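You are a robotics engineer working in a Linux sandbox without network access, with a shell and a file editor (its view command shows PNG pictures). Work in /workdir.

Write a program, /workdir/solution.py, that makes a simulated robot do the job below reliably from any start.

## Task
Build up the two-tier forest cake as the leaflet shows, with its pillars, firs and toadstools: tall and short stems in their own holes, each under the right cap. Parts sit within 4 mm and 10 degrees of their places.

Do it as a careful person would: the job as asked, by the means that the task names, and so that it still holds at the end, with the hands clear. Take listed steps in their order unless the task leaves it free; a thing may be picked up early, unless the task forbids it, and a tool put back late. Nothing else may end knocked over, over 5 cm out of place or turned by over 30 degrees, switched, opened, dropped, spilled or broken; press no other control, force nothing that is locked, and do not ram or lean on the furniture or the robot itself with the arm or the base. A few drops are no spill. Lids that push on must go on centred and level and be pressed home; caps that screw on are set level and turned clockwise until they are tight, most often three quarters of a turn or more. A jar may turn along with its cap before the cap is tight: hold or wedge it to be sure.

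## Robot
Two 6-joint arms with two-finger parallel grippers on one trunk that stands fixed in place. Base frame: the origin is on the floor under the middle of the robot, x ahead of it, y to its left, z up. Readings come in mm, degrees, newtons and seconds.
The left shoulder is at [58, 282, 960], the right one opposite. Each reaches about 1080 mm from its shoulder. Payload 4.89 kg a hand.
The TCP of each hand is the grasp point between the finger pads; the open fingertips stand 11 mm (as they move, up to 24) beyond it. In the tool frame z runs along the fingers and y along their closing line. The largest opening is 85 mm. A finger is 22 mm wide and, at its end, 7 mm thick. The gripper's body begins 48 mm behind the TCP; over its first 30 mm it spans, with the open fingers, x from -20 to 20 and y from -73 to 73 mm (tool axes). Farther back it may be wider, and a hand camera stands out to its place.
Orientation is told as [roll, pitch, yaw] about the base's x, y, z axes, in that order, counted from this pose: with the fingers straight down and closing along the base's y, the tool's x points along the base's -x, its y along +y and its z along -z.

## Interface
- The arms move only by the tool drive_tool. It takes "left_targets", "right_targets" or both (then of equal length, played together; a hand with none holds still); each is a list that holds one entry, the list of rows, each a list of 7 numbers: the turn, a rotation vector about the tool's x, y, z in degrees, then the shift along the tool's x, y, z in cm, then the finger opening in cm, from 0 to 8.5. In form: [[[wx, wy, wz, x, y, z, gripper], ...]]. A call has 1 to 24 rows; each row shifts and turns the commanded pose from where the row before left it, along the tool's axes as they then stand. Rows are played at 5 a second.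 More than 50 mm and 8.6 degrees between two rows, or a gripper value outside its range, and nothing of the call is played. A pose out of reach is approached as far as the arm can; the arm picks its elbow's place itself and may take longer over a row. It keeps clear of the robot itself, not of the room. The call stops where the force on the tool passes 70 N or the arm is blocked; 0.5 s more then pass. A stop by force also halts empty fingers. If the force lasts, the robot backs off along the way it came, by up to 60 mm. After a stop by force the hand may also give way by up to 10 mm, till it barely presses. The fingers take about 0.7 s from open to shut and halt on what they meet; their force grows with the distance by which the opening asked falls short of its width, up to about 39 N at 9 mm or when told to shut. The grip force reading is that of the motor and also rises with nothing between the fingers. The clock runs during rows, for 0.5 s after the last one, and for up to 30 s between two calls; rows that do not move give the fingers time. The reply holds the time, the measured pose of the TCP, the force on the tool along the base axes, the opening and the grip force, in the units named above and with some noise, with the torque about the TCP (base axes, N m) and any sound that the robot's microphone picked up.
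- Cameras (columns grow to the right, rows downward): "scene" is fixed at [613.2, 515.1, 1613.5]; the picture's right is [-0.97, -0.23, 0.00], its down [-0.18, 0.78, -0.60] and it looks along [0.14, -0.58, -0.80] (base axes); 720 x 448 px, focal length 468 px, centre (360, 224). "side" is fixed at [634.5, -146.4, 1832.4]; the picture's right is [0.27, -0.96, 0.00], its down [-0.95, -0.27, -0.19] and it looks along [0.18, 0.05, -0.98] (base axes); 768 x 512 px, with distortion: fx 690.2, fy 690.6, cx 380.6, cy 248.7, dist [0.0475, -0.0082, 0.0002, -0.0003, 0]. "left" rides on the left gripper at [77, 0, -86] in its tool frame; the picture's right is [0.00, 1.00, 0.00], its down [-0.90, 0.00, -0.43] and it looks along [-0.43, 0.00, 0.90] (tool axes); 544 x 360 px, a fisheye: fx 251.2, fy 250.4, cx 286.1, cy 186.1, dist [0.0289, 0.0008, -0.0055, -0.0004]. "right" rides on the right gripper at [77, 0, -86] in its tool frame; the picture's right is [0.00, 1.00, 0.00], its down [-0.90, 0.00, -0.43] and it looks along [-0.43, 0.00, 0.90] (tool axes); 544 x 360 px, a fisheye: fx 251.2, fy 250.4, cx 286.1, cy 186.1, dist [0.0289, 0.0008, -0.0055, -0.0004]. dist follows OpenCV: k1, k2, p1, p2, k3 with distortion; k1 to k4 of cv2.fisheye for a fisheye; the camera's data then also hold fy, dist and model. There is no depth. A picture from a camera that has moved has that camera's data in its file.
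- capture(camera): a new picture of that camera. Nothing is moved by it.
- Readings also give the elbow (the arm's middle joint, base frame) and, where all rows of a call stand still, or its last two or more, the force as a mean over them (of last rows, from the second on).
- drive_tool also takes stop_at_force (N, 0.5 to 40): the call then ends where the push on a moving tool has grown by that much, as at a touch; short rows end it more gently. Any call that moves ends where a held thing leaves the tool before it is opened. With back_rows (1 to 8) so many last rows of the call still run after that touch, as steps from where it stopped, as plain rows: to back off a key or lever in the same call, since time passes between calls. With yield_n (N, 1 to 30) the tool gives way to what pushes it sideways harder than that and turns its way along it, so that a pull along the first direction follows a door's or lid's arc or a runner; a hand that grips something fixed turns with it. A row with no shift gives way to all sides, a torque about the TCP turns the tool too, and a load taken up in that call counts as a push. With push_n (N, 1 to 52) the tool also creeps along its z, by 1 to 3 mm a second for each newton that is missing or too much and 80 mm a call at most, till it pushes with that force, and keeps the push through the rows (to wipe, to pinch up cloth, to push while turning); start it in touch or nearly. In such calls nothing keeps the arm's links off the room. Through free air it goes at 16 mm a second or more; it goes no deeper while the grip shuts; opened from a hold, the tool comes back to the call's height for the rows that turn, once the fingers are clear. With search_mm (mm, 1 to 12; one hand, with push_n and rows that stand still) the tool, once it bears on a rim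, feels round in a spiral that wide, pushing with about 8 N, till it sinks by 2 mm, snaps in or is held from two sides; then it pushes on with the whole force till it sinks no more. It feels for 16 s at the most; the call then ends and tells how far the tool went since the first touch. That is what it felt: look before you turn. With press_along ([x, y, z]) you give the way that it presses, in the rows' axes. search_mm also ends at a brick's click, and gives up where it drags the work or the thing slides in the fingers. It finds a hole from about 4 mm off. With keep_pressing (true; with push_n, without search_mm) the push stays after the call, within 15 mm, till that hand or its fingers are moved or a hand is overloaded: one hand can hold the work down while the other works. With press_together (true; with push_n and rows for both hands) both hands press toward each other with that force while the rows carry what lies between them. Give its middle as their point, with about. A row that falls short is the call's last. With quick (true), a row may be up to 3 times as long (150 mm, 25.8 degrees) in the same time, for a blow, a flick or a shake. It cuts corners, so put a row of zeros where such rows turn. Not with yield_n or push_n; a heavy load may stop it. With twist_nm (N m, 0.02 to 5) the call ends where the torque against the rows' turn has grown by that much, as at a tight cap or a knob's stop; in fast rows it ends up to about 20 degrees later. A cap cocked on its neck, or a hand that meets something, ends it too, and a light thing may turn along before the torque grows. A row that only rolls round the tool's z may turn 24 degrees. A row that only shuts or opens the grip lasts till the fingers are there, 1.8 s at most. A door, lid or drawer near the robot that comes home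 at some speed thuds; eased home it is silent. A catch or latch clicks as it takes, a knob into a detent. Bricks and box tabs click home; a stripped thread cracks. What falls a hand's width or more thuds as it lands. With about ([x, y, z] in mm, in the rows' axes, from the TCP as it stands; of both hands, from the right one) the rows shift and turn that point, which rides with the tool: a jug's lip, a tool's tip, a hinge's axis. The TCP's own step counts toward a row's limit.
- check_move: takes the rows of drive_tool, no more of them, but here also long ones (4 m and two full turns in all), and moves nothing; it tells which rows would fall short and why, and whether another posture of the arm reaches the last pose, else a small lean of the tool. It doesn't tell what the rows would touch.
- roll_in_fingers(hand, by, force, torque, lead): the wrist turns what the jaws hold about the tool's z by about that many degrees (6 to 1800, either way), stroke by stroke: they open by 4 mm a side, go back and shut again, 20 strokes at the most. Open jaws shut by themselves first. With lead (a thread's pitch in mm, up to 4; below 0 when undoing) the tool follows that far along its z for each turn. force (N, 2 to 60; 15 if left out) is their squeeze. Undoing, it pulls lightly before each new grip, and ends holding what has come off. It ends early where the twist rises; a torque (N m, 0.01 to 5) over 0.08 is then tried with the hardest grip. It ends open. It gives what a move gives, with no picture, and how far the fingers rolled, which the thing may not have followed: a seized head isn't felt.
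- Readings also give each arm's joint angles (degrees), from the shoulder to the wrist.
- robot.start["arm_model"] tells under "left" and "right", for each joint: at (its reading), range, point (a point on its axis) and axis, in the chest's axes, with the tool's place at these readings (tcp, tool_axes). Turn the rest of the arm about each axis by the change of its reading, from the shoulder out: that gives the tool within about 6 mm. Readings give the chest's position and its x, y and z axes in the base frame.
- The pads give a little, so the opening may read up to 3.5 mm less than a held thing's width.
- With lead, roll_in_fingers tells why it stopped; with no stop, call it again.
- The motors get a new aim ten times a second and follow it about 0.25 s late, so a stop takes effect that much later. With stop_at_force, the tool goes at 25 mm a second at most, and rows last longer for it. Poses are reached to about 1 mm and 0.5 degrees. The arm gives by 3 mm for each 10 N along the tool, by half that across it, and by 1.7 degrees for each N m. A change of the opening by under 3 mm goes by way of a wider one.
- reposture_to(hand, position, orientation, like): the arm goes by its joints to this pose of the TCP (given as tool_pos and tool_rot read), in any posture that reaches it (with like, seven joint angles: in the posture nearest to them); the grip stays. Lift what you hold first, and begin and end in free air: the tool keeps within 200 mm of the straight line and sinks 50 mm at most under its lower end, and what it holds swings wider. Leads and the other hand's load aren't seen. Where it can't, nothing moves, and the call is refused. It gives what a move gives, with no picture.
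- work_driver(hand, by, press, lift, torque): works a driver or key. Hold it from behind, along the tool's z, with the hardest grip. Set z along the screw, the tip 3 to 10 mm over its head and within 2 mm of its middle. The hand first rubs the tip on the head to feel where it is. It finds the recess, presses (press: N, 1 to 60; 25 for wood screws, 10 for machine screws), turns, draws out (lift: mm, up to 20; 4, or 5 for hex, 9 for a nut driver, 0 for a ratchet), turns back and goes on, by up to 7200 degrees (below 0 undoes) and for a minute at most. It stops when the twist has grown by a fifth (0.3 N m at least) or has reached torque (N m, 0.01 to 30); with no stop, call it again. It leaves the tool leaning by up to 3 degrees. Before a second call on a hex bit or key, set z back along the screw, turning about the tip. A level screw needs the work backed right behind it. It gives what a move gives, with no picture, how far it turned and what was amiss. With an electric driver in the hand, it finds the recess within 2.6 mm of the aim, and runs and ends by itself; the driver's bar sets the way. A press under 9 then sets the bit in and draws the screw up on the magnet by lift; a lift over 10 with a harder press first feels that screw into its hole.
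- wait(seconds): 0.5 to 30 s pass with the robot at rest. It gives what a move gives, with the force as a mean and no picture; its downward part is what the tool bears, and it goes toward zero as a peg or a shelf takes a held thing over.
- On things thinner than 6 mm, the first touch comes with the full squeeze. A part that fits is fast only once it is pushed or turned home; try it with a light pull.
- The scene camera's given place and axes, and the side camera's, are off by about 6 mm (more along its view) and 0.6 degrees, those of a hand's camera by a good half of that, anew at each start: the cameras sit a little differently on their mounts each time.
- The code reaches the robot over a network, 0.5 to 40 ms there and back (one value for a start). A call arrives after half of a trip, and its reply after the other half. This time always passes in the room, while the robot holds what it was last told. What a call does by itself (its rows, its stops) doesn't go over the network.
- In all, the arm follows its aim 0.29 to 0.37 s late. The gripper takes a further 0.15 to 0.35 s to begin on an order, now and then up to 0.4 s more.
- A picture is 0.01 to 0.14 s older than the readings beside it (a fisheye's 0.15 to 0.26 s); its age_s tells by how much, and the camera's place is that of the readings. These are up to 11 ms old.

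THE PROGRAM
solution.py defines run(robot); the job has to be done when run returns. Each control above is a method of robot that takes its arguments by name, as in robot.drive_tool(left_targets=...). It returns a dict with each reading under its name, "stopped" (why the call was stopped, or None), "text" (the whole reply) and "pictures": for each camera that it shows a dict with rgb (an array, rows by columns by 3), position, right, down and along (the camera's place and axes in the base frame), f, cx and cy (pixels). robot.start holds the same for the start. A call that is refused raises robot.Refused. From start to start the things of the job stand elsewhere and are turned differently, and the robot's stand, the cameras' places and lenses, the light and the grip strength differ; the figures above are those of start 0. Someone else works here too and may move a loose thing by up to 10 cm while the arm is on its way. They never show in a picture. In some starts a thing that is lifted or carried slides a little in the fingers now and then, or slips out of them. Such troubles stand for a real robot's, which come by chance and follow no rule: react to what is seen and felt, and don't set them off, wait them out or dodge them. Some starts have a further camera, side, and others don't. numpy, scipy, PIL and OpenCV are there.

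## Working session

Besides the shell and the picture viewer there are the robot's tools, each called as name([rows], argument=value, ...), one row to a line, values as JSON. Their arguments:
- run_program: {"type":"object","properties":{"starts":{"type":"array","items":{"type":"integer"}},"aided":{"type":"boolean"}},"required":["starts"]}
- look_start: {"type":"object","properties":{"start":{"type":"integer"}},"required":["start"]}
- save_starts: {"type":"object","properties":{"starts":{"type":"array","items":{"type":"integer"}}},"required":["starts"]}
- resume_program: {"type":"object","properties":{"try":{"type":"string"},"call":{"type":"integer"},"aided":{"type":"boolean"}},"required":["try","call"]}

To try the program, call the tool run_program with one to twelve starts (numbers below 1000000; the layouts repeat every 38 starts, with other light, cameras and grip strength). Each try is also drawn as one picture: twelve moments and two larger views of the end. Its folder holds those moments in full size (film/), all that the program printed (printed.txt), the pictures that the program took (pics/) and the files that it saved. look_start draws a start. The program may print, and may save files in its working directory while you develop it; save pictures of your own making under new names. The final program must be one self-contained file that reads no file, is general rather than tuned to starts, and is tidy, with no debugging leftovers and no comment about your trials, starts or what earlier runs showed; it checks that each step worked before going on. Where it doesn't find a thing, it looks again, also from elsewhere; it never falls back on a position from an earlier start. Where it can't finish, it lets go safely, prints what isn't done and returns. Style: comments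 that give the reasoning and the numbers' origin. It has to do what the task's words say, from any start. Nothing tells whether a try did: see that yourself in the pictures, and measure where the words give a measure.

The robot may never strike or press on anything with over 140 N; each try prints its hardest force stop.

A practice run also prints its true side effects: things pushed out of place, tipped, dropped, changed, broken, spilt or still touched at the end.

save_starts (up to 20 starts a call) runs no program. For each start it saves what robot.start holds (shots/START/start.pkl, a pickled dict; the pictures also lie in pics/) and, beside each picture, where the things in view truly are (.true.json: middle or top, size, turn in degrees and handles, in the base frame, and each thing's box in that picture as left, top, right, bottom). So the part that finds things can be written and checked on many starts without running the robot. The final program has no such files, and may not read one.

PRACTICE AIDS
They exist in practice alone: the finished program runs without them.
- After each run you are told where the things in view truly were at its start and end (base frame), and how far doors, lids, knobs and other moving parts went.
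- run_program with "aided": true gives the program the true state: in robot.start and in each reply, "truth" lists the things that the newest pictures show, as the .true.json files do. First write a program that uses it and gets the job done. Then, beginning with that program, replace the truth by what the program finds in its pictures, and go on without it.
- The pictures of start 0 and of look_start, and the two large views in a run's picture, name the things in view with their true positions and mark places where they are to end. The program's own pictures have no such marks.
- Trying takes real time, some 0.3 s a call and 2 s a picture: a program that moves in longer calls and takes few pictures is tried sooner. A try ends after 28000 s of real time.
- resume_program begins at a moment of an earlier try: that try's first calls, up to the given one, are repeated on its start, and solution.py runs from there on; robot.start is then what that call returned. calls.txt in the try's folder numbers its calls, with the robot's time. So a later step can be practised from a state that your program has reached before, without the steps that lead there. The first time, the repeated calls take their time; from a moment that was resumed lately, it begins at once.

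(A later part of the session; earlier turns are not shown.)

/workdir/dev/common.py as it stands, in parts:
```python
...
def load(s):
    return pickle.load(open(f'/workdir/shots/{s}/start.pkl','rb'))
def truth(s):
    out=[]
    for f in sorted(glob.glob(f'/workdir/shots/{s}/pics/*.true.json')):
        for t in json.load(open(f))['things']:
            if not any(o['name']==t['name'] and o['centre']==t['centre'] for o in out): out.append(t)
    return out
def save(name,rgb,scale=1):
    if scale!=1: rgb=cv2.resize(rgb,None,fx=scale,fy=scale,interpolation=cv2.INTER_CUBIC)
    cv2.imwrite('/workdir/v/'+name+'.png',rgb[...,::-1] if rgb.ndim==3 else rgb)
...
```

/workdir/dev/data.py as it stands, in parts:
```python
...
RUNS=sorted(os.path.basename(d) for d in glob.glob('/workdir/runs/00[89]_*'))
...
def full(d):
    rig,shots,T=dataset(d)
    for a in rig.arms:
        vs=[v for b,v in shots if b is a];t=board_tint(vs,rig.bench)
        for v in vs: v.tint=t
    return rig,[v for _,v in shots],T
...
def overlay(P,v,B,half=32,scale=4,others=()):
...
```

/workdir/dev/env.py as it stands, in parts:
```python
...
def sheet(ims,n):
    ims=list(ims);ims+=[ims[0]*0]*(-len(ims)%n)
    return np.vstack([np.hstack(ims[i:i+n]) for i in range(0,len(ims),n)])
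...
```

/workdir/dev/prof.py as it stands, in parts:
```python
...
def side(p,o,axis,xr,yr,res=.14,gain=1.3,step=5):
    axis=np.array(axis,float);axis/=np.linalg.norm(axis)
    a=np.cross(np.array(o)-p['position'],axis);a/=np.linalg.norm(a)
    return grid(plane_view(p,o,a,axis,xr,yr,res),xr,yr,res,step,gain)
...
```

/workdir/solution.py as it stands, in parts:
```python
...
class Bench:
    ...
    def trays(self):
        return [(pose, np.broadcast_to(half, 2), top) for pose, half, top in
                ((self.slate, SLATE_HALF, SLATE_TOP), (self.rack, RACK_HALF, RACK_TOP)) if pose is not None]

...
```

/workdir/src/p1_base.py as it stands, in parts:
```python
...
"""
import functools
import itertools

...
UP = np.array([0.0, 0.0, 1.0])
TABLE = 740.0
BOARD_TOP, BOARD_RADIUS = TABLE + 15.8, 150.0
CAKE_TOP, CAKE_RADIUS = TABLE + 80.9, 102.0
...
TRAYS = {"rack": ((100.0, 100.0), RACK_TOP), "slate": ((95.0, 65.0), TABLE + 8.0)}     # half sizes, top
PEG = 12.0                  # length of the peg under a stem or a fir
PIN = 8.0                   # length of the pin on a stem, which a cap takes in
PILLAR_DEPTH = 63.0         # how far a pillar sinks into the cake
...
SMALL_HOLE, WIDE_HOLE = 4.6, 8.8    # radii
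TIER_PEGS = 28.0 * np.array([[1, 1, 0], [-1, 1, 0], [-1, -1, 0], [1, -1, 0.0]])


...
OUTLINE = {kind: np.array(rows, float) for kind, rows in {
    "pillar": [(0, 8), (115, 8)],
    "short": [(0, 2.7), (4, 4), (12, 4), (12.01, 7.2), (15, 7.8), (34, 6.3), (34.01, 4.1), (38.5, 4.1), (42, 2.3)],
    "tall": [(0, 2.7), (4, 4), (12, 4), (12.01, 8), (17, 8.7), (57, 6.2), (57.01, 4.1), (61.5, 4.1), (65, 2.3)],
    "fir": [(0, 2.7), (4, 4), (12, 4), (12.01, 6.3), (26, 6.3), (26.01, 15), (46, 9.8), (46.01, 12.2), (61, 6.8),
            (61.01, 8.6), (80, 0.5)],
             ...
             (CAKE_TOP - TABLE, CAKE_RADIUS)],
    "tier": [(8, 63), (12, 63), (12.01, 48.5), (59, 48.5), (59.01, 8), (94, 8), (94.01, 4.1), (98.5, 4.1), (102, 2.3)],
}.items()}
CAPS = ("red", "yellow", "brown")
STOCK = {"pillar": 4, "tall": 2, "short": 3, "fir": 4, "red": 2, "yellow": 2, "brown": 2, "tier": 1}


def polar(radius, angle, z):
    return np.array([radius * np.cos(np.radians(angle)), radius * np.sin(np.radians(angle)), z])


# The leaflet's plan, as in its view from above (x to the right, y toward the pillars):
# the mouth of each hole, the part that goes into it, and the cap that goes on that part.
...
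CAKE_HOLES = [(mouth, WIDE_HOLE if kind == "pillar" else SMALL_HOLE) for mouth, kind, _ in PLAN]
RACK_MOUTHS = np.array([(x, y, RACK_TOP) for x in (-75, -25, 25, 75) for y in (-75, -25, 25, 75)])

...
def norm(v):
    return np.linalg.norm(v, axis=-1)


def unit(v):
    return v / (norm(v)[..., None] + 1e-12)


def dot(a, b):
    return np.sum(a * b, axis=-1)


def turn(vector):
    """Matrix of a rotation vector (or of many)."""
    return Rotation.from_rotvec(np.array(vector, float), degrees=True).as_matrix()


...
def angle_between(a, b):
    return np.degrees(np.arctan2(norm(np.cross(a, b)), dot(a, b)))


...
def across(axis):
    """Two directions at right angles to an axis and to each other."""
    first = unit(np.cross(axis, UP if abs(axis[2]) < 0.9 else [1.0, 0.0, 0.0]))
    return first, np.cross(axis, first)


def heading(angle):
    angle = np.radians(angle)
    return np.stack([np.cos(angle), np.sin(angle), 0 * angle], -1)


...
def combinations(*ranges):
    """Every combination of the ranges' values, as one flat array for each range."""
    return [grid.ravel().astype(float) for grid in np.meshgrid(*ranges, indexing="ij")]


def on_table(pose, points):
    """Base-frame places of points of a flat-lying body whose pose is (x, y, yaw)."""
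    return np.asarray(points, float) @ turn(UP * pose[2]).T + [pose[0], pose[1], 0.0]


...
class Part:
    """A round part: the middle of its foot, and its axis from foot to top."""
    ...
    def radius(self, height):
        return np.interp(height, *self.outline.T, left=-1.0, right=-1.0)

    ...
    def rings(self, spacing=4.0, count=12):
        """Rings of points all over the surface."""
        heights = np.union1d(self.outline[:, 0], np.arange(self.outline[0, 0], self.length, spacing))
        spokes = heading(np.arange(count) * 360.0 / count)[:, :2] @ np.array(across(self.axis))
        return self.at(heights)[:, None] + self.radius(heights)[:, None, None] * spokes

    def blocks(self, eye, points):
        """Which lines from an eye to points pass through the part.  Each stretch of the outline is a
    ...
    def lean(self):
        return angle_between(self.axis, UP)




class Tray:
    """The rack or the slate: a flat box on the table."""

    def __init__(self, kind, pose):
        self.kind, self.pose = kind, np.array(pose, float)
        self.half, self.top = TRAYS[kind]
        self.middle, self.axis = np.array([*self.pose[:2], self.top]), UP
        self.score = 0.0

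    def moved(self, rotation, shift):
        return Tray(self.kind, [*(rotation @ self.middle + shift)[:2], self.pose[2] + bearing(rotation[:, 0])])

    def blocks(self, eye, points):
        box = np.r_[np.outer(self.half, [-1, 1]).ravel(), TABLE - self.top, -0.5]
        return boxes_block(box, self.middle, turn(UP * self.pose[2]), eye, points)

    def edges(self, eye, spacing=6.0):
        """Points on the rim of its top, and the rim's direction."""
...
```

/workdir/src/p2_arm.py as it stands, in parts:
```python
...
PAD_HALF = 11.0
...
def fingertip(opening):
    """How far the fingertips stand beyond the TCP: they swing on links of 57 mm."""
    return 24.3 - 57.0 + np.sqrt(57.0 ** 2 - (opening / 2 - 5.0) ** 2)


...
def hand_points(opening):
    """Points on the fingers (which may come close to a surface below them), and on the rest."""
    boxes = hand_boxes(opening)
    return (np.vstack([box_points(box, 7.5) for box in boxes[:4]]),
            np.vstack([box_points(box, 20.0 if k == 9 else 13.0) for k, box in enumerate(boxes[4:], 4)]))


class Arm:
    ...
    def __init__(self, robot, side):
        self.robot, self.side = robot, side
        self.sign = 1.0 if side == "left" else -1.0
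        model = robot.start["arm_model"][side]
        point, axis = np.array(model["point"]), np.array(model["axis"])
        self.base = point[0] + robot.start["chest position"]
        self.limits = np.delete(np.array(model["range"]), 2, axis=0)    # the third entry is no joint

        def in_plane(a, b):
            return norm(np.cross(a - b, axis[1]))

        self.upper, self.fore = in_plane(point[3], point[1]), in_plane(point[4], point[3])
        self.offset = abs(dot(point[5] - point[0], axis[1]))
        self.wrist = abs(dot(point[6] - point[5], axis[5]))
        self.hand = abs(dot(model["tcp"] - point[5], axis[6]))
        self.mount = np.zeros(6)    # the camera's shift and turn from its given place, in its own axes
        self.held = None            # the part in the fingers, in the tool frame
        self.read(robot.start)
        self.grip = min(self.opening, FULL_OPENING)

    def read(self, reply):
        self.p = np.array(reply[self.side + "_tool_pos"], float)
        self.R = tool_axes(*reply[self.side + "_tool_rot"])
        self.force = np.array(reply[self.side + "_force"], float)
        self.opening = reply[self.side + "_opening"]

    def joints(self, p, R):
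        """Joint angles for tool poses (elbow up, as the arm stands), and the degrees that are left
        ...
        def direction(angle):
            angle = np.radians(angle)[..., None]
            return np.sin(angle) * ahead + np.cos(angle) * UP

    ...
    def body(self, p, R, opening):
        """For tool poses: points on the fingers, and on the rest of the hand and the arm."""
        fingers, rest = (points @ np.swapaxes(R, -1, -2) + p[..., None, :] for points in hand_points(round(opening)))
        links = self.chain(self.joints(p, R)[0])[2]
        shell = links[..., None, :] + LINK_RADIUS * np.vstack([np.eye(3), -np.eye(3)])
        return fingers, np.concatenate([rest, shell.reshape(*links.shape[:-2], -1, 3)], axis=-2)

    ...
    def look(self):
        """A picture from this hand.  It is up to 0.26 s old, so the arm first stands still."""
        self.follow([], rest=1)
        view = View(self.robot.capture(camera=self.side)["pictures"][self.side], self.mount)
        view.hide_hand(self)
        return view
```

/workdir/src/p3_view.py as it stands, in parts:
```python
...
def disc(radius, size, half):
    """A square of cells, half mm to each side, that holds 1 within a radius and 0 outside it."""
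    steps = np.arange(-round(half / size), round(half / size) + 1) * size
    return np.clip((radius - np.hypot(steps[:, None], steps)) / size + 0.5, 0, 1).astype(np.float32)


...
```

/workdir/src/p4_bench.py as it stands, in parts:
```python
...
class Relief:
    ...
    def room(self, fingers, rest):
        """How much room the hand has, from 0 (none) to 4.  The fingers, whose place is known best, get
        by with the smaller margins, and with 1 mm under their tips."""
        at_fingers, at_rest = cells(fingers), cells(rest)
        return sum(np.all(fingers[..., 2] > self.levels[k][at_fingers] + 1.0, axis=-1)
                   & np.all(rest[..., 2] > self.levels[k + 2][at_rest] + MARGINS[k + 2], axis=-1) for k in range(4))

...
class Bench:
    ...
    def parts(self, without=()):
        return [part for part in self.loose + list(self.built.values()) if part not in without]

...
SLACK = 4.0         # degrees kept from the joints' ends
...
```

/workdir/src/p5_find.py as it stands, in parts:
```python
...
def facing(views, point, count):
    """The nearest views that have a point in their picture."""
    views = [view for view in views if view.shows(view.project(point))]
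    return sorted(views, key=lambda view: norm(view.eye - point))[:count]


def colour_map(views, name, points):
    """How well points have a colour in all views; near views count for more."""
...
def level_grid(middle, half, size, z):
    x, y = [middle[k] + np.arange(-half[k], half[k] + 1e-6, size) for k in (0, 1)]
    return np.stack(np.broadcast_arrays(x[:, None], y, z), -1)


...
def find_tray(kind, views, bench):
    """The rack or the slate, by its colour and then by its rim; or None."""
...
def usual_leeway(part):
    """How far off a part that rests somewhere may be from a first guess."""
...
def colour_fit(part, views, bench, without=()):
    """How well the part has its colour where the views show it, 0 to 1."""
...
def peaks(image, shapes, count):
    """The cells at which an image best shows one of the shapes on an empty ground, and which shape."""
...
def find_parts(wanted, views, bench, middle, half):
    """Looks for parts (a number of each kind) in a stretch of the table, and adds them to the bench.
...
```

View /workdir/start0/pics/000_side.png

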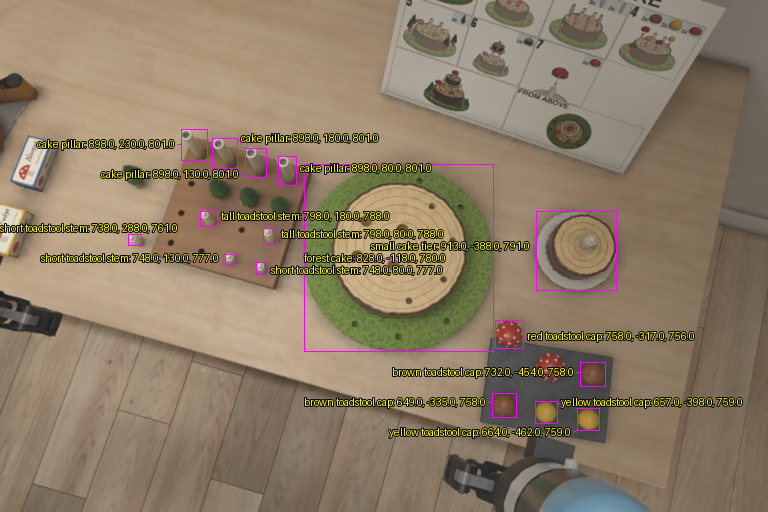

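```bash
cd /workdir; ls runs; ls runs/009_start6 runs/009_start6/pics | head -60; cat dev/common.py; cat shots/0/pics/000_side.true.json | head -c 2500; ls shots/0 shots/0/pics
```

```text
003_start0
004_start0
005_start34
006_start34
007_start34
008_start2
008_start22
008_start30
009_start15
009_start19
009_start26
009_start32
009_start37
009_start6
runs/009_start6:
calls.txt
film
film.png
log.pk
pics
printed.txt
solution.py
start.pk

runs/009_start6/pics:
000_left.json
000_left.png
000_right.json
000_right.png
000_scene.json
000_scene.png
000_side.json
000_side.png
003_left.json
003_left.png
006_right.json
006_right.png
010_left.json
010_left.png
015_left.json
015_left.png
019_left.json
019_left.png
022_left.json
022_left.png
026_left.json
026_left.png
029_left.json
029_left.png
033_left.json
033_left.png
036_left.json
036_left.png
040_left.json
040_left.png
045_right.json
045_right.png
049_right.json
049_right.png
052_right.json
052_right.png
056_right.json
056_right.png
060_right.json
060_right.png
063_right.json
063_right.png
067_right.json
067_right.png
070_right.json
070_right.png
074_right.json
074_right.png
import pickle, json, glob, numpy as np, cv2
def load(s):
    return pickle.load(open(f'/workdir/shots/{s}/start.pkl','rb'))
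def truth(s):
    out=[]
    for f in sorted(glob.glob(f'/workdir/shots/{s}/pics/*.true.json')):
        for t in json.load(open(f))['things']:
            if not any(o['name']==t['name'] and o['centre']==t['centre'] for o in out): out.append(t)
    return out
def save(name,rgb,scale=1):
    if scale!=1: rgb=cv2.resize(rgb,None,fx=scale,fy=scale,interpolation=cv2.INTER_CUBIC)
    cv2.imwrite('/workdir/v/'+name+'.png',rgb[...,::-1] if rgb.ndim==3 else rgb)
def project(p,P):
    P=np.asarray(P,float)-p['position']
    x=P@p['right'];y=P@p['down'];z=P@p['along']
    if p.get('model')=='fisheye':
        r=np.hypot(x,y)+1e-9;th=np.arctan2(r,z);k=p['dist']
        d=th*(1+k[0]*th**2+k[1]*th**4+k[2]*th**6+k[3]*th**8)/r
        u,v=x*d,y*d
    else:
        u,v=x/z,y/z
        if p.get('model')=='radial':
            k=p['dist'];r2=u*u+v*v;g=1+k[0]*r2+k[1]*r2*r2+k[4]*r2**3
            u,v=u*g+2*k[2]*u*v+k[3]*(r2+2*u*u),v*g+k[2]*(r2+2*v*v)+2*k[3]*u*v
    return np.stack([p['cx']+p['f']*u,p['cy']+p.get('fy',p['f'])*v],-1)
def ortho(p,x0,x1,y0,y1,z,res=1):
    xs=np.arange(x1,x0,-res);ys=np.arange(y1,y0,-res)
    X,Y=np.meshgrid(xs,ys,indexing='ij')
    uv=project(p,np.stack([X,Y,X*0+z],-1)).astype(np.float32)
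    return cv2.remap(p['rgb'],uv[...,0],uv[...,1],cv2.INTER_CUBIC)
def rays(p,uv):
    uv=np.asarray(uv,float)
    u=(uv[...,0]-p['cx'])/p['f'];v=(uv[...,1]-p['cy'])/p.get('fy',p['f'])
    if p.get('model')=='fisheye':
        d=np.hypot(u,v)+1e-12;k=p['dist'];th=d.copy()
        for _ in range(12): th=d/(1+k[0]*th**2+k[1]*th**4+k[2]*th**6+k[3]*th**8)
        x,y,z=u/d*np.sin(th),v/d*np.sin(th),np.cos(th)
    else:
        x,y=u,v
        if p.get('model')=='radial':
            k=p['dist']
            for _ in range(12):
                r2=x*x+y*y;g=1+k[0]*r2+k[1]*r2*r2
                x,y=(u-2*k[2]*x*y-k[3]*(r2+2*x*x))/g,(v-k[2]*(r2+2*y*y)-2*k[3]*x*y)/g
        z=np.ones_like(x)
    D=x[...,None]*p['right']+y[...,None]*p['down']+z[...,None]*p['along']
    return D/np.linalg.norm(D,axis=-1,keepdims=True)
def onplane(p,uv,z):
    D=rays(p,uv);return p['position']+D*((z-p['position'][2])/D[...,2])[...,None]
def tri(obs):
    A=np.zeros((3,3));b=np.zeros(3)
    for p,uv in obs:
        d=rays(p,uv);M=np.eye(3)-np.outer(d,d);A+=M;b+=M@p['position']
    return np.linalg.solve(A,b)
def plane_view(p,o,ax,ay,xr,yr,res):
    xs=np.arange(xr[0],xr[1],res);ys=np.arange(yr[1],yr[0],-res)
    X,Y=np.meshgrid(xs,ys)
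    P=np.array(o,float)+X[...,None]*np.array(ax,float)+Y[...,None]*np.array(ay,float)
    uv=project(p,P).astype(np.float32)
    return cv2.remap(p['rgb'],uv[...,0],uv[...,1],cv2.INTER_CUBIC)
def grid(im,xr,yr,res,step,gain=1):
    im=np.clip(im*float(gain),0,255).astype(np.uint8);o=im.copy()
    for x in range(int(np.ceil(xr[0]/step)*step),int(xr[1]),step):
        u=int(round((x-xr[0])/res));cv2.line(o,(u,0),(u,9999),(0,255,255),1);cv2.putText(im,str(x),(u+1,10),0,.35,(255,0,255));cv2.putText(o,str(x),(u+1,10),0,.35,(255,0,255))
    for y in range(int(np.ceil(yr[0]/step)*step),int(yr[1]),step):
        v=int(round((yr[1]-y)/res));cv2.line(o,(0,v),(9999,v),(0,255,255),1);cv2.putText(im,str(y),(0,v-1),0,.35,(255,0,255));cv2.putText(o,str(y),(0,v-1),0,.35,(255,0,255))
    return cv2.addWeighted(im,.7,o,.3,0)
{"time_s": 0.0, "things": [{"name": "forest cake", "centre": [828.0, -118.0, 780.0], "size": [300.0, 300.0, 81.0], "yaw": 2.0, "tilt": 0, "foot_top_z": [740.0, 821.0], "box": [304, 164, 493, 351]}, {"name": "cake pillar", "centre": [898.0, 230.0, 801.0], "size": [16.0, 16.0, 115.0], "yaw": -90.0, "tilt": 0, "foot_top_z": [744.0, 859.0], "box": [181, 129, 207, 160]}, {"name": "cake pillar", "centre": [898.0, 180.0, 801.0], "size": [16.0, 16.0, 115.0], "yaw": -90.0, "tilt": 0, "foot_top_z": [744.0, 859.0], "box": [212, 138, 237, 168]}, {"name": "cake pillar", "centre": [898.0, 130.0, 801.0], "size": [16.0, 16.0, 115.0], "yaw": -90.0, "tilt": 0, "foot_top_z": [744.0, 859.0], "box": [245, 148, 266, 177]}, {"name": "cake pillar", "centre": [898.0, 80.0, 801.0], "size": [16.0, 16.0, 115.0], "yaw": -90.0, "tilt": 0, "foot_top_z": [744.0, 859.0], "box": [278, 156, 296, 185]}, {"name": "small cake tier", "centre": [913.0, -388.0, 791.0], "size": [126.0, 126.0, 102.0], "yaw": 65.0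, "tilt": 0, "foot_top_z": [740.0, 842.0], "box": [536, 211, 616, 290]}, {"name": "tall toadstool stem", "centre": [798.0, 180.0, 788.0], "size": [18.0, 18.0, 65.0], "yaw": -90.0, "tilt": 0, "foot_top_z": [756.0, 821.0], "box": [200, 211, 217, 226]}, {"name": "red toadstool cap", "centre": [758.0, -317.0, 756.0], "size": [42.0, 42.0, 21.0], "yaw": 76.0, "tilt": 16, "foot_top_z": [738.0, 773.0], "box": [495, 320, 523, 348]}, {"name": "short toadstool stem", "centre": [738.0, 288.0, 761.0], "size": [16.0, 16.0, 42.0], "yaw": -96.0, "tilt": 0, "foot_top_z": [740.0, 782.0], "box": [128, 234, 141, 245]}, {"name": "yellow toadstool cap", "centre": [657.0, -398.0, 759.0], "size": [31.0, 31.0, 22.0], "yaw": -83.0, "tilt": 0, "foot_top_z": [748.0, 770.0], "box": [535, 401, 557, 423]}, {"name": "short toadstool stem", "centre": [748.0, 80.0, 777.0], "size": [16.0, 16.0, 42.0], "yaw": -90.0, "tilt": 0, "foot_top_z": [756.0, 798.0], "box": [256, 262, 267, 274]}, {"name": "brown toadstool cap", "centre": [732.0, -454.0, 758.0], "size": [35.0, 35.0, 20.0], "yaw": -83.0, "tilt": 0, "foot_top_z": [748.0, 768.0], "box": [580, 362, 605, 386]}, {"name": "tall toadstool stem", "centre": [798.0, 80.0, 788.0], "size": [18.0, 18.0, 65.0], "yaw": -90.0, "tilt": 0, "foot_top_z": [756.0, 821.0], "box": [263, 228, 277, 244]}, {"name": "yellow toadstool cap", "centre": [664.0, -462.0, 759.0], "size": [31.0, 31.0, 22.0], "yaw": -83.0, "tilt": 0, "foot_top_z": [748.0, 770.0], "box": [577, 408, 599, 430]}, {"name": "shorshots/0:
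pics
start.pkl

shots/0/pics:
000_left.json
000_left.png
000_left.true.json
000_right.json
000_right.png
000_right.true.json
000_scene.json
000_scene.png
000_scene.true.json
000_side.json
000_side.png
000_side.true.json
```

```bash
cd /workdir; cat > dev/t4.py <<'E'
exec(open('/workdir/dev/data.py').read())
rows=[]
for d,xy in (('008_start2',(767,356)),('008_start22',(738,310)),('009_start15',(708,400)),('009_start37',(705,249))):
    rig,views,T=full(d);B=rig.bench
    for k in TRAYS: B.trays[k]=find_tray(k,views,B)
    t=min(T,key=lambda t:norm(np.array(t['centre'][:2])-xy));P=Part('short',[*t['centre'][:2],TABLE])
    vs=facing(views,P.middle,6)
    fl=level_grid(P.foot,(10,10),2.5,TABLE+37)
    print(d,t['centre'],'map',colour_map(views,'spot',fl).max(),'colour',colour_fit(P,vs,B),[int(norm(v.eye-P.middle)) for v in vs])
    Q=fit(P,vs,B,usual_leeway(P));print(Q.score,Q.foot,Q.lean)
    rows+=[overlay(Q,v,B,24,4) for v in vs]
save('a',sheet(rows,6))
E
python3 dev/t4.py
```

```text
008_start2 [767.0, 356.0, 761.0] map 0.43838894 colour 0.7985072020561464 [270, 299, 325, 350, 484, 541]
0.3480941743334636 [767.57 354.27 739.98] 0.16325455189185709
008_start22 [738.0, 310.0, 761.0] map 0.4159555 colour 0.8568230713567426 [285, 288, 350, 367, 457, 556]
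0.33514852462503814 [739.35 309.8  739.98] 0.5555068784812284
009_start15 [708.0, 400.0, 761.0] map 0.5782782 colour 0.8219312091668447 [290, 320, 324, 325, 339, 454]
0.4222231252421054 [706.87 399.41 740.11] 0.36731675285300824
009_start37 [705.0, 249.0, 761.0] map 0.6421043 colour 0.8726034856611683 [263, 269, 320, 350, 391, 392]
0.3614586452908772 [704.1  249.55 739.93] 0.457212604134383
```

View /workdir/v/a.png

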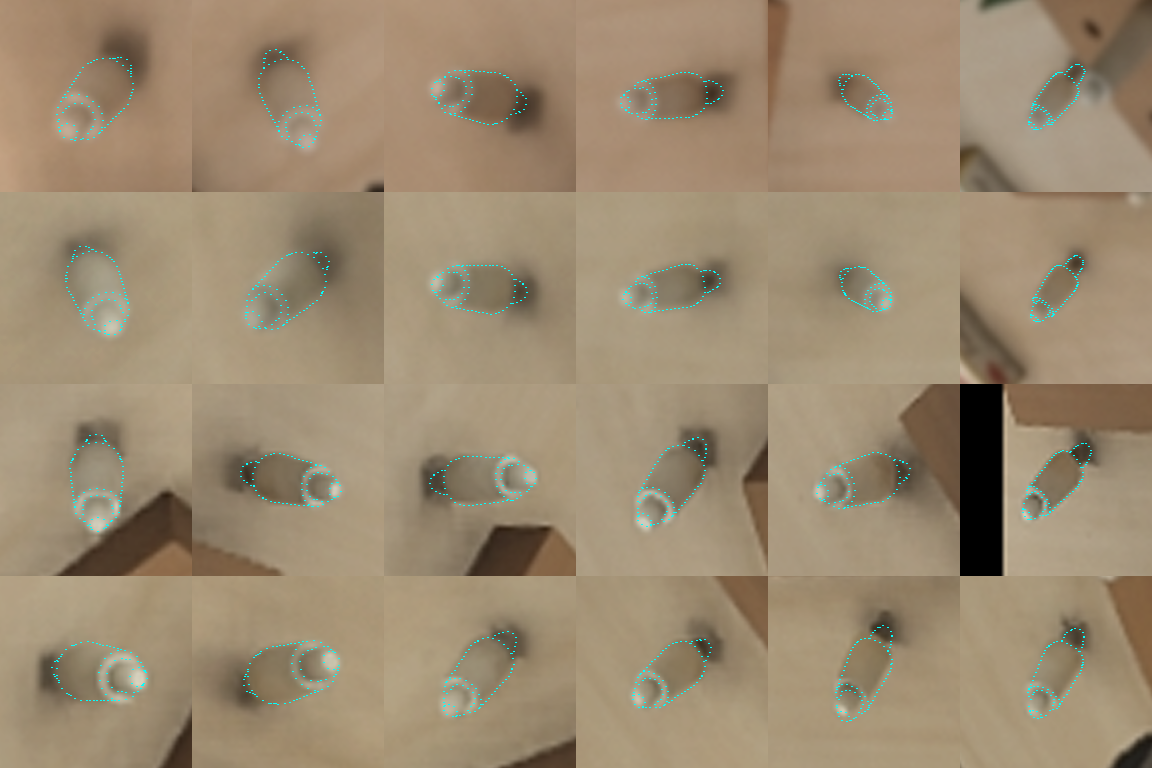

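```bash
cd /workdir; cat > dev/t4.py <<'E'
exec(open('/workdir/dev/data.py').read())
ims=[]
for d,xy in (('008_start2',(767,356)),('008_start22',(738,310)),('009_start15',(708,400)),('009_start37',(705,249))):
    rig,views,T=full(d);B=rig.bench
    for k in TRAYS: B.trays[k]=find_tray(k,views,B)
    floor=level_grid(B.cake,(280,620),2.5,0.);floor[...,2]=B.floor(floor)
    im=colour_map(views,'spot',floor+UP*37)
    pk=peaks(im,[disc(7,2.5,30)],60)
    print(d,len(pk),[k for k,(at,_) in enumerate(pk) if norm(floor[at][:2]-xy)<8],[tuple(floor[at][:2].round().astype(int).tolist()) for at,_ in pk[:14]])
    ims.append((im[::-1,::-1]*400).clip(0,255).astype(np.uint8))
save('a',sheet(ims,2))
E
python3 dev/t4.py
```

```text
008_start2 60 [22] [(670, 545), (678, 520), (698, 520), (695, 545), (723, 545), (705, 135), (715, 187), (775, 517), (775, 545), (1048, -98), (838, 520), (723, 527), (1065, -283), (973, -620)]
008_start22 60 [18] [(678, 471), (723, 471), (781, 466), (871, 31), (838, 471), (856, 191), (978, 236), (1046, -152), (813, 471), (703, 486), (676, -484), (1048, -329), (973, -662), (853, -447)]
009_start15 60 [9] [(668, 622), (721, 622), (771, 639), (771, 617), (1053, 119), (833, 622), (968, -523), (688, 619), (698, 639), (706, 399), (808, 622), (1016, -143), (756, -596), (966, -506)]
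009_start37 60 [10] [(672, 572), (724, 569), (777, 564), (692, 569), (837, 569), (812, 569), (1044, 92), (922, -278), (784, -656), (1039, -151), (704, 249), (1044, 69), (1042, -126), (1039, -103)]
```

View /workdir/v/a.png

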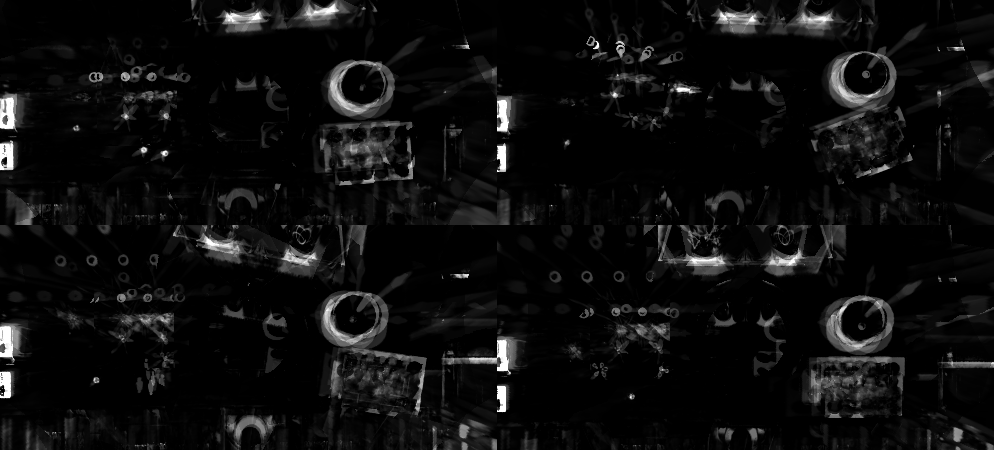

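```bash
cd /workdir; ls runs/006_start34 | head -40; cat > dev/t4.py <<'E'
exec(open('/workdir/dev/data.py').read())
ims=[]
for f in sorted(glob.glob('/workdir/runs/006_start34/u*')):
    p=pickle.load(open(f,'rb'));print(f,type(p),p.keys() if isinstance(p,dict) else len(p))
    p=p if isinstance(p,dict) else p[0]
    ims.append(p['rgb']);print(p['position'],p['along'])
save('a',sheet(ims,2),1.3)
print([len(x) for x in hand_points(26)])
E
python3 dev/t4.py
```

```text
cal.pk
calls.txt
film
film.png
l0.pkl
l1.pkl
l3.pkl
l4.pkl
l5.pkl
l6.pkl
pics
printed.txt
r0.pkl
r1.pkl
r10.pkl
r2.pkl
r3.pkl
r4.pkl
r5.pkl
r6.pkl
r7.pkl
r8.pkl
r9.pkl
solution.py
t0.pkl
t1.pkl
t2.pkl
t3.pkl
t4.pkl
u0.pkl
u1.pkl
/workdir/runs/006_start34/u0.pkl <class 'dict'> dict_keys(['position', 'right', 'down', 'along', 'f', 'cx', 'cy', 'fy', 'dist', 'model', 'age_s', 'rgb', 'tool_p', 'tool_R'])
[699.2 203.6 943.6] [ 0.   -0.94  0.35]
/workdir/runs/006_start34/u1.pkl <class 'dict'> dict_keys(['position', 'right', 'down', 'along', 'f', 'cx', 'cy', 'fy', 'dist', 'model', 'age_s', 'rgb', 'tool_p', 'tool_R'])
[699.3 180.5 928.7] [ 0.   -0.91  0.42]
[176, 686]
```

View /workdir/v/a.png

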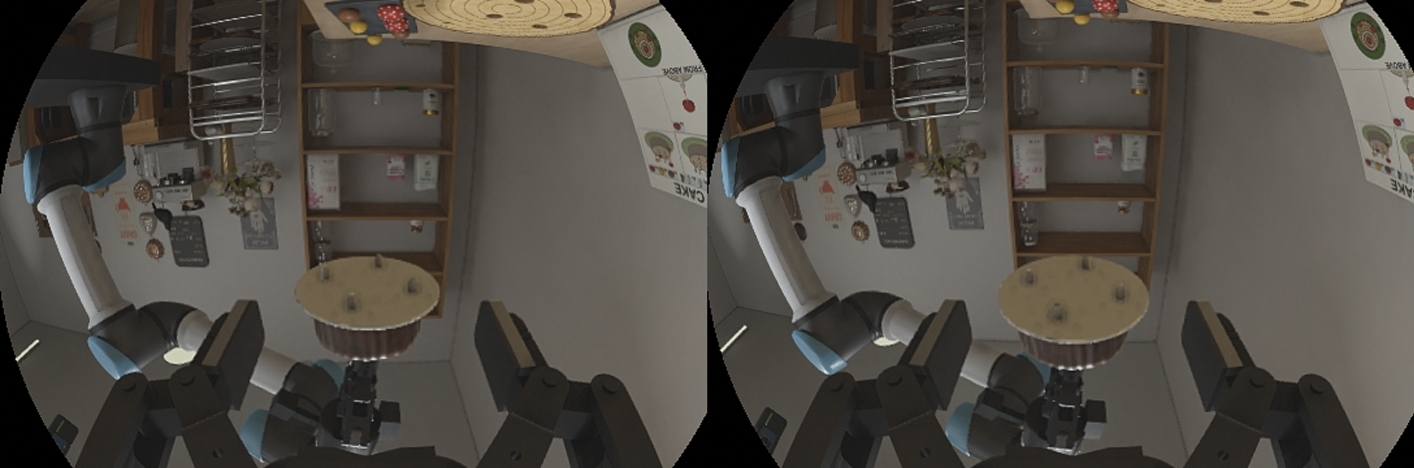

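```bash
cd /workdir; python3 - <<'E'
import re
s=open('src/p1_base.py').read()
s=s.replace("import functools\n","import collections\nimport functools\n")
s=s.replace("TIER_PEGS = 28.0 * np.array([[1, 1, 0], [-1, 1, 0], [-1, -1, 0], [1, -1, 0.0]])\n","SQUARE = 28.0 * np.array([[1, 1, 0], [1, -1, 0], [-1, 1, 0], [-1, -1, 0.0]])      # of the pillars, and of the tier's pegs\n")
s=s.replace('''(98.5, 4.1), (102, 2.3)],
''','''(98.5, 4.1), (102, 2.3)],
    "peg": [(0, 2.7), (4, 4), (8, 4)],      # under the tier
''')
a=s.index("# The leaflet's plan");b=s.index("RACK_MOUTHS")
s=s[:a]+'''class Seat:
    """The place of one part: its foot in the cake's frame, and how deep it goes in."""

    def __init__(self, kind, mouth, under=None):
        self.kind, self.mouth, self.under = kind, np.array(mouth, float), under
        self.depth = PILLAR_DEPTH if kind == "pillar" else PIN if kind in CAPS + ("tier",) else PEG
        self.foot = self.mouth - self.depth * UP

    def capped(self, colour):
        return Seat(colour, self.foot + OUTLINE[self.kind][-1, 0] * UP, self)


# The leaflet's steps 2 to 7, with the places of its view from above (x to the right, y toward the
# pillars).  Within a step, a place that the others would wall in comes first.
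PILLARS = [Seat("pillar", corner + [0, 30, CAKE_TOP]) for corner in SQUARE]
STEMS = [Seat("short", polar(128, 230, BOARD_TOP)),
         Seat("short", polar(81, 248, CAKE_TOP)), Seat("short", polar(81, 292, CAKE_TOP)),
         Seat("tall", polar(81, 204, CAKE_TOP)), Seat("tall", polar(81, 336, CAKE_TOP))]
FIRS = [Seat("fir", polar(128, angle, BOARD_TOP)) for angle in (162, 194, 322, 358)]
TIER = Seat("tier", [0, 30, PILLARS[0].foot[2] + OUTLINE["pillar"][-1, 0]])
STEPS = [PILLARS, STEMS, [stem.capped(colour) for stem, colour in zip(STEMS, ("brown", "yellow", "brown", "red", "yellow"))],
         FIRS, [TIER], [TIER.capped("red")]]
SEATS = [seat for step in STEPS for seat in step]
STOCK = collections.Counter(seat.kind for seat in SEATS)
CAKE_HOLES = [(seat.mouth, WIDE_HOLE if seat in PILLARS else SMALL_HOLE) for seat in PILLARS + STEMS + FIRS]
'''+s[b:]
s=s.replace('''STOCK = {"pillar": 4, "tall": 2, "short": 3, "fir": 4, "red": 2, "yellow": 2, "brown": 2, "tier": 1}\n''','')
s=s.replace('''        return angle_between(self.axis, UP)




''','''        return angle_between(self.axis, UP)


class Tier(Part):
    """The small tier once its pegs are known.  A side of their square runs along spoke."""

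    def __init__(self, foot, axis, spoke):
        super().__init__("tier", foot, axis)
        self.spoke = unit(spoke - dot(spoke, axis) * axis)

    def moved(self, rotation, shift):
        return Tier(rotation @ self.foot + shift, rotation @ self.axis, rotation @ self.spoke)

    def edges(self, eye, spacing=6.0):
        """The pegs' edges get many more points than their length, since only they show the turn."""
        feet = self.foot + SQUARE[:, :2] @ [self.spoke, np.cross(self.axis, self.spoke)]
        points, directions = map(np.vstack, zip(*[Part("peg", foot, self.axis).edges(eye, 0.8) for foot in feet]))
        seen = ~self.blocks(eye, points - 0.3 * self.axis)
        return [np.vstack(pair) for pair in zip(super().edges(eye, spacing), (points[seen], directions[seen]))]


''')
open('src/p1_base.py','w').write(s)
s=open('src/p2_arm.py').read()
s=s.replace('''        self.held = None            # the part in the fingers, in the tool frame
''','''        self.tint = None            # the table's colour as the camera shows it
        self.held = None            # the part in the fingers, in the tool frame
''')
s=s.replace('["pictures"][self.side], self.mount)','["pictures"][self.side], self.mount, self.tint)')
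open('src/p2_arm.py','w').write(s)
E
cat > src/p6_plan.py <<'E'
# ---------------------------------------------------------------------------------------------
# Planning grips
# ---------------------------------------------------------------------------------------------
# The heights over its foot at which each kind may be gripped, the better first.
GRIP_HEIGHTS = {"pillar": (98.0,), "tall": (36.0,), "short": (25.0, 30.0), "fir": (27.0,), "tier": (80.0,),
                **dict.fromkeys(CAPS, (6.5,))}
# Where on the pad that point may lie: across the pad, and back from its end.  Near a corner it holds
# less well, but only there can a slanting finger take what lies close to the table.
PAD_SPOTS = [(0.0, 11.0), (0.0, 7.0), (0.0, 4.5)] + [(side * x, back) for x, back in ((4, 7), (6, 5), (7.5, 3.5)) for side in (1, -1)]
PLAY = 9.0          # the fingers open by so much more than a part is wide
ROOM_COSTS = np.array([np.inf, 14.0, 6.0, 2.0, 0.0])
AZIMUTHS = np.arange(0.0, 360.0, 15.0)


def width(kind):
    return 2 * Part(kind, np.zeros(3)).radius(GRIP_HEIGHTS[kind][0])


@functools.lru_cache(maxsize=None)
def grips(kind):
    """The ways to hold a kind of part, as (cost, the part in the tool frame), the best first.  Its axis
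    lies between the pads and may slant to either side of the fingers' direction."""
    found = []
    for tilt, (rank, height), (x, back) in itertools.product(range(-80, 81, 10), enumerate(GRIP_HEIGHTS[kind]), PAD_SPOTS):
        axis = turn([0.0, tilt, 0.0]) @ -UP
        point = np.array([x, 0.0, fingertip(width(kind)) - back])
        found.append((40 / min(back, PAD_HALF - abs(x)) + 2 * rank + (tilt / 20) ** 2, Part(kind, point - height * axis, axis)))
    return sorted(found, key=lambda pair: pair[0])


def poses_for(held, part, azimuths):
    """Tool poses that bring a held part onto a part's pose, turned about its axis by the azimuths."""
    first = unit(np.cross([0.0, 1.0, 0.0], held.axis))
    closing = heading(azimuths)[..., :2] @ np.array(across(part.axis))
    axis = np.broadcast_to(part.axis, closing.shape)
    R = np.stack([np.cross(closing, axis), closing, axis], -1) @ np.array([first, np.cross(held.axis, first), held.axis])
    return part.foot - R @ held.foot, R


def rate_poses(arm, held, p, R, bench, relief):
    """What it costs to take or leave a part at tool poses, coming from above; inf where it cannot be done."""
    costs, across_pads = np.full(len(p), np.inf), width(held.kind)
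    tips = np.stack(combinations((-PAD_HALF, PAD_HALF), np.array([-0.5, 0.5]) * (across_pads + 7), fingertip(across_pads)), -1)
    tips = tips @ np.swapaxes(R, -1, -2) + p[:, None]
    slack = arm.joints(p, R)[1]
    k = np.flatnonzero((slack > SLACK) & np.all(tips[..., 2] > bench.floor(tips) + 1.8, axis=1))
    if len(k):
        fingers, rest = arm.body(p[k], R[k], across_pads + PLAY)
        load = held.rings(12.0, 6).reshape(-1, 3) @ np.swapaxes(R[k], -1, -2) + p[k, None]
        lift = np.maximum(relief.lift(np.concatenate([fingers, rest, load], axis=1)), 50.0)
        slack = np.minimum(slack[k], arm.joints(p[k] + lift[:, None] * UP, R[k])[1])
        costs[k] = (ROOM_COSTS[relief.room(fingers, rest)] + np.where(slack > SLACK, 30 / np.maximum(slack, SLACK), np.inf)
                    + 10 * abs(R[k, 2, 1]))     # fingers that close level press nothing sideways
    return costs


Plan = collections.namedtuple("Plan", "cost arm held azimuth", defaults=(np.inf, None, None, None))


def plan_grips(arms, part, goals, bench):
    """For each goal, the best plan to take a part there: the arm, the grip, and its azimuth at the part."""
    relief, plans = bench.relief([part]), [Plan()] * len(goals)
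    for (cost, held), arm in itertools.product(grips(part.kind), arms):
        if all(plan.cost < cost for plan in plans):
            break
        taking = cost + rate_poses(arm, held, *poses_for(held, part, AZIMUTHS), bench, relief)
        for k, goal in enumerate(goals):
            if taking.min() < plans[k].cost:
                leaving = rate_poses(arm, held, *poses_for(held, goal, AZIMUTHS), bench, relief)
                # The tier's pegs are hidden till it is lifted, so some turn in every quarter has to be open.
                total = taking.min() + (leaving.reshape(4, -1).min(axis=0).max() if part.kind == "tier" else leaving.min())
                if total < plans[k].cost:
                    plans[k] = Plan(total, arm, held, AZIMUTHS[taking.argmin()])
    return plans
E
cat > dev/t5.py <<'E'
exec(open('/workdir/dev/data.py').read())
# planning through whole jobs on detected layouts
def detect(d):
    f=f'/workdir/v/det_{d}.pk'
    rig,views,T=full(d);B=rig.bench
    for k in TRAYS: B.trays[k]=find_tray(k,views,B)
    find_parts({k:STOCK[k] for k in ('pillar','tall','short','fir')},views,B,B.trays['rack'].pose,(220,220))
    find_parts({k:STOCK[k] for k in CAPS+('tier',)},views,B,B.trays['slate'].pose+[80,0,0],(300,220))
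    B.surveyed=True
    return rig
for d in sys.argv[1:] or RUNS:
    t0=time.time();rig=detect(d);B=rig.bench;print(d,B.cake,len(B.loose),round(min(p.score for p in B.loose),2),round(time.time()-t0));t0=time.time();out=[]
    for step in STEPS:
        for seat in step:
            seats=[s for s in step if s.kind==seat.kind and s not in B.built];parts=[p for p in B.loose if p.kind==seat.kind]
            goals=[Part(s.kind,on_table(B.cake,s.foot)) for s in seats]
            P=[plan_grips(rig.arms,p,goals,B) for p in parts]
            best=min(itertools.permutations(range(len(parts)),len(seats)),key=lambda o:sum(min(P[i][k].cost,200) for k,i in enumerate(o)))
            pl=P[best[0]][0];p=parts[best[0]]
            if pl.arm: out.append(f"{seat.kind[:2]}{'L' if p.lean>45 else ''}:{pl.arm.side[0]}{np.degrees(np.arcsin(pl.held.axis[0])):.0f}/{pl.cost:.0f}")
            else: out.append(f"**{seat.kind} {p.foot.round()} {p.axis.round(1)} -> {goals[0].foot.round()}")
            B.loose.remove(p);B.built[seat]=goals[0]
    print('  ',' '.join(out),round(time.time()-t0))
E
python3 dev/t5.py 008_start2 008_start22 009_start15 009_start37
```

```text
008_start2 [807.53 -75.35 -94.03] 20 0.34 13
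   pi:l-20/7 pi:l-20/6 pi:l-20/7 pi:l-10/6 sh:l-10/15 sh:l0/5 sh:r0/7 ta:l-10/5 ta:r-10/6 br:r-10/13 ye:r0/9 br:r0/13 re:r0/13 ye:r0/9 fi:l-10/10 fi:l-30/9 fi:l-20/8 fi:r-30/10 ti:r-10/5 re:r-10/13 11
008_start22 [ 813.04 -134.49  -90.18] 19 0.34 12Traceback (most recent call last):
  File "/workdir/dev/t5.py", line 18, in <module>
    best=min(itertools.permutations(range(len(parts)),len(seats)),key=lambda o:sum(min(P[i][k].cost,200) for k,i in enumerate(o)))
ValueError: min() iterable argument is empty
```

```bash
cd /workdir; cat > dev/t4.py <<'E'
exec(open('/workdir/dev/t5.py').read().split('for d in')[0])
for d in RUNS:
    rig=detect(d);B=rig.bench
    print(d,STOCK-collections.Counter(p.kind for p in B.loose),B.cake,B.trays['rack'].pose,B.trays['slate'].pose,[(p.kind,round(p.score,2)) for p in B.loose if p.score<.33])
    T=[t for t in truth(int(d.split('start')[1])) if t['name'] in NAMES]
    for t in T:
        if min([norm(P.middle-t['centre']) for P in B.loose if P.kind==NAMES[t['name']]]+[99])>10: print('   MISSED',t['name'],t['centre'],t['tilt'])
E
python3 dev/t4.py
```

```text
008_start2 Counter() [807.53 -75.35 -94.03] [824.04 203.6   89.93] [ 704.35 -377.72   93.73] []
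008_start22 Counter({'fir': 1}) [ 813.04 -134.49  -90.18] [877.41 160.95 170.1 ] [ 733.65 -431.91  110.75] []
008_start30 Counter() [ 873.28 -128.04  -92.89] [874.32 154.36  89.93] [ 759.83 -401.29   89.73] []
009_start15 Counter() [813.24  19.27   7.92] [835.62 305.31  90.72] [ 697.32 -312.6    81.41] []
009_start19 Counter() [ 826.75 -121.61    4.3 ] [812.47 162.55  89.32] [ 727.37 -447.     90.26] []
009_start26 Counter() [ 812.13 -185.85  -90.29] [822.04 104.02  89.78] [ 700.95 -500.34   91.06] [('short', np.float64(0.33)), ('short', np.float64(0.32))]
009_start32 Counter() [824.51 -70.87 -91.71] [864.22 206.81  90.97] [ 744.44 -417.83   75.12] []
009_start37 Counter() [ 851.61  -35.53 -171.11] [846.46 253.7   90.32] [ 722.49 -320.23   89.84] []
009_start6 Counter() [ 795.25 -197.54  -87.36] [822.58 104.58  89.92] [ 723.93 -485.38  107.73] []
```

```bash
cd /workdir; cat > dev/t4.py <<'E'
exec(open('/workdir/dev/t5.py').read().split('for d in')[0])
rig,views,T=full('008_start22');B=rig.bench
for k in TRAYS: B.trays[k]=find_tray(k,views,B)
C=find_parts({'fir':4},views,B,B.trays['rack'].pose,(220,220))
for p in filter(None,C): print(p.foot,p.axis,p.score,p in B.loose)
v=facing(views,B.trays['rack'].middle,3)
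save('a',sheet([x.picture['rgb'] for x in v[:2]],2),1.3)
E
python3 dev/t4.py
```

```text
[898.41 133.76 767.75] [-0.01  0.02  1.  ] 0.15163573593224638 False
[905.31 180.28 767.86] [ 0.04 -0.02  1.  ] 0.18139211841359013 False
[841.26 315.01 739.81] [ 0.   -0.03  1.  ] 0.48294912632672976 True
[906.46 181.94 755.8 ] [-0.02 -0.01  1.  ] 0.44741703825646834 True
[897.39 132.04 755.67] [-0. -0.  1.] 0.49075248843664687 True
[881.72 103.52 785.24] [ 0.49  0.86 -0.13] 0.16038662697105802 False
[898.74 165.4  782.9 ] [-0.02 -0.99 -0.14] 0.173548251677819 False
[908.92 148.53 783.86] [-0.08  0.98 -0.17] 0.17074848016599836 False
[901.76 209.05 785.35] [ 0.15 -0.98 -0.13] 0.15780729811065258 False
```

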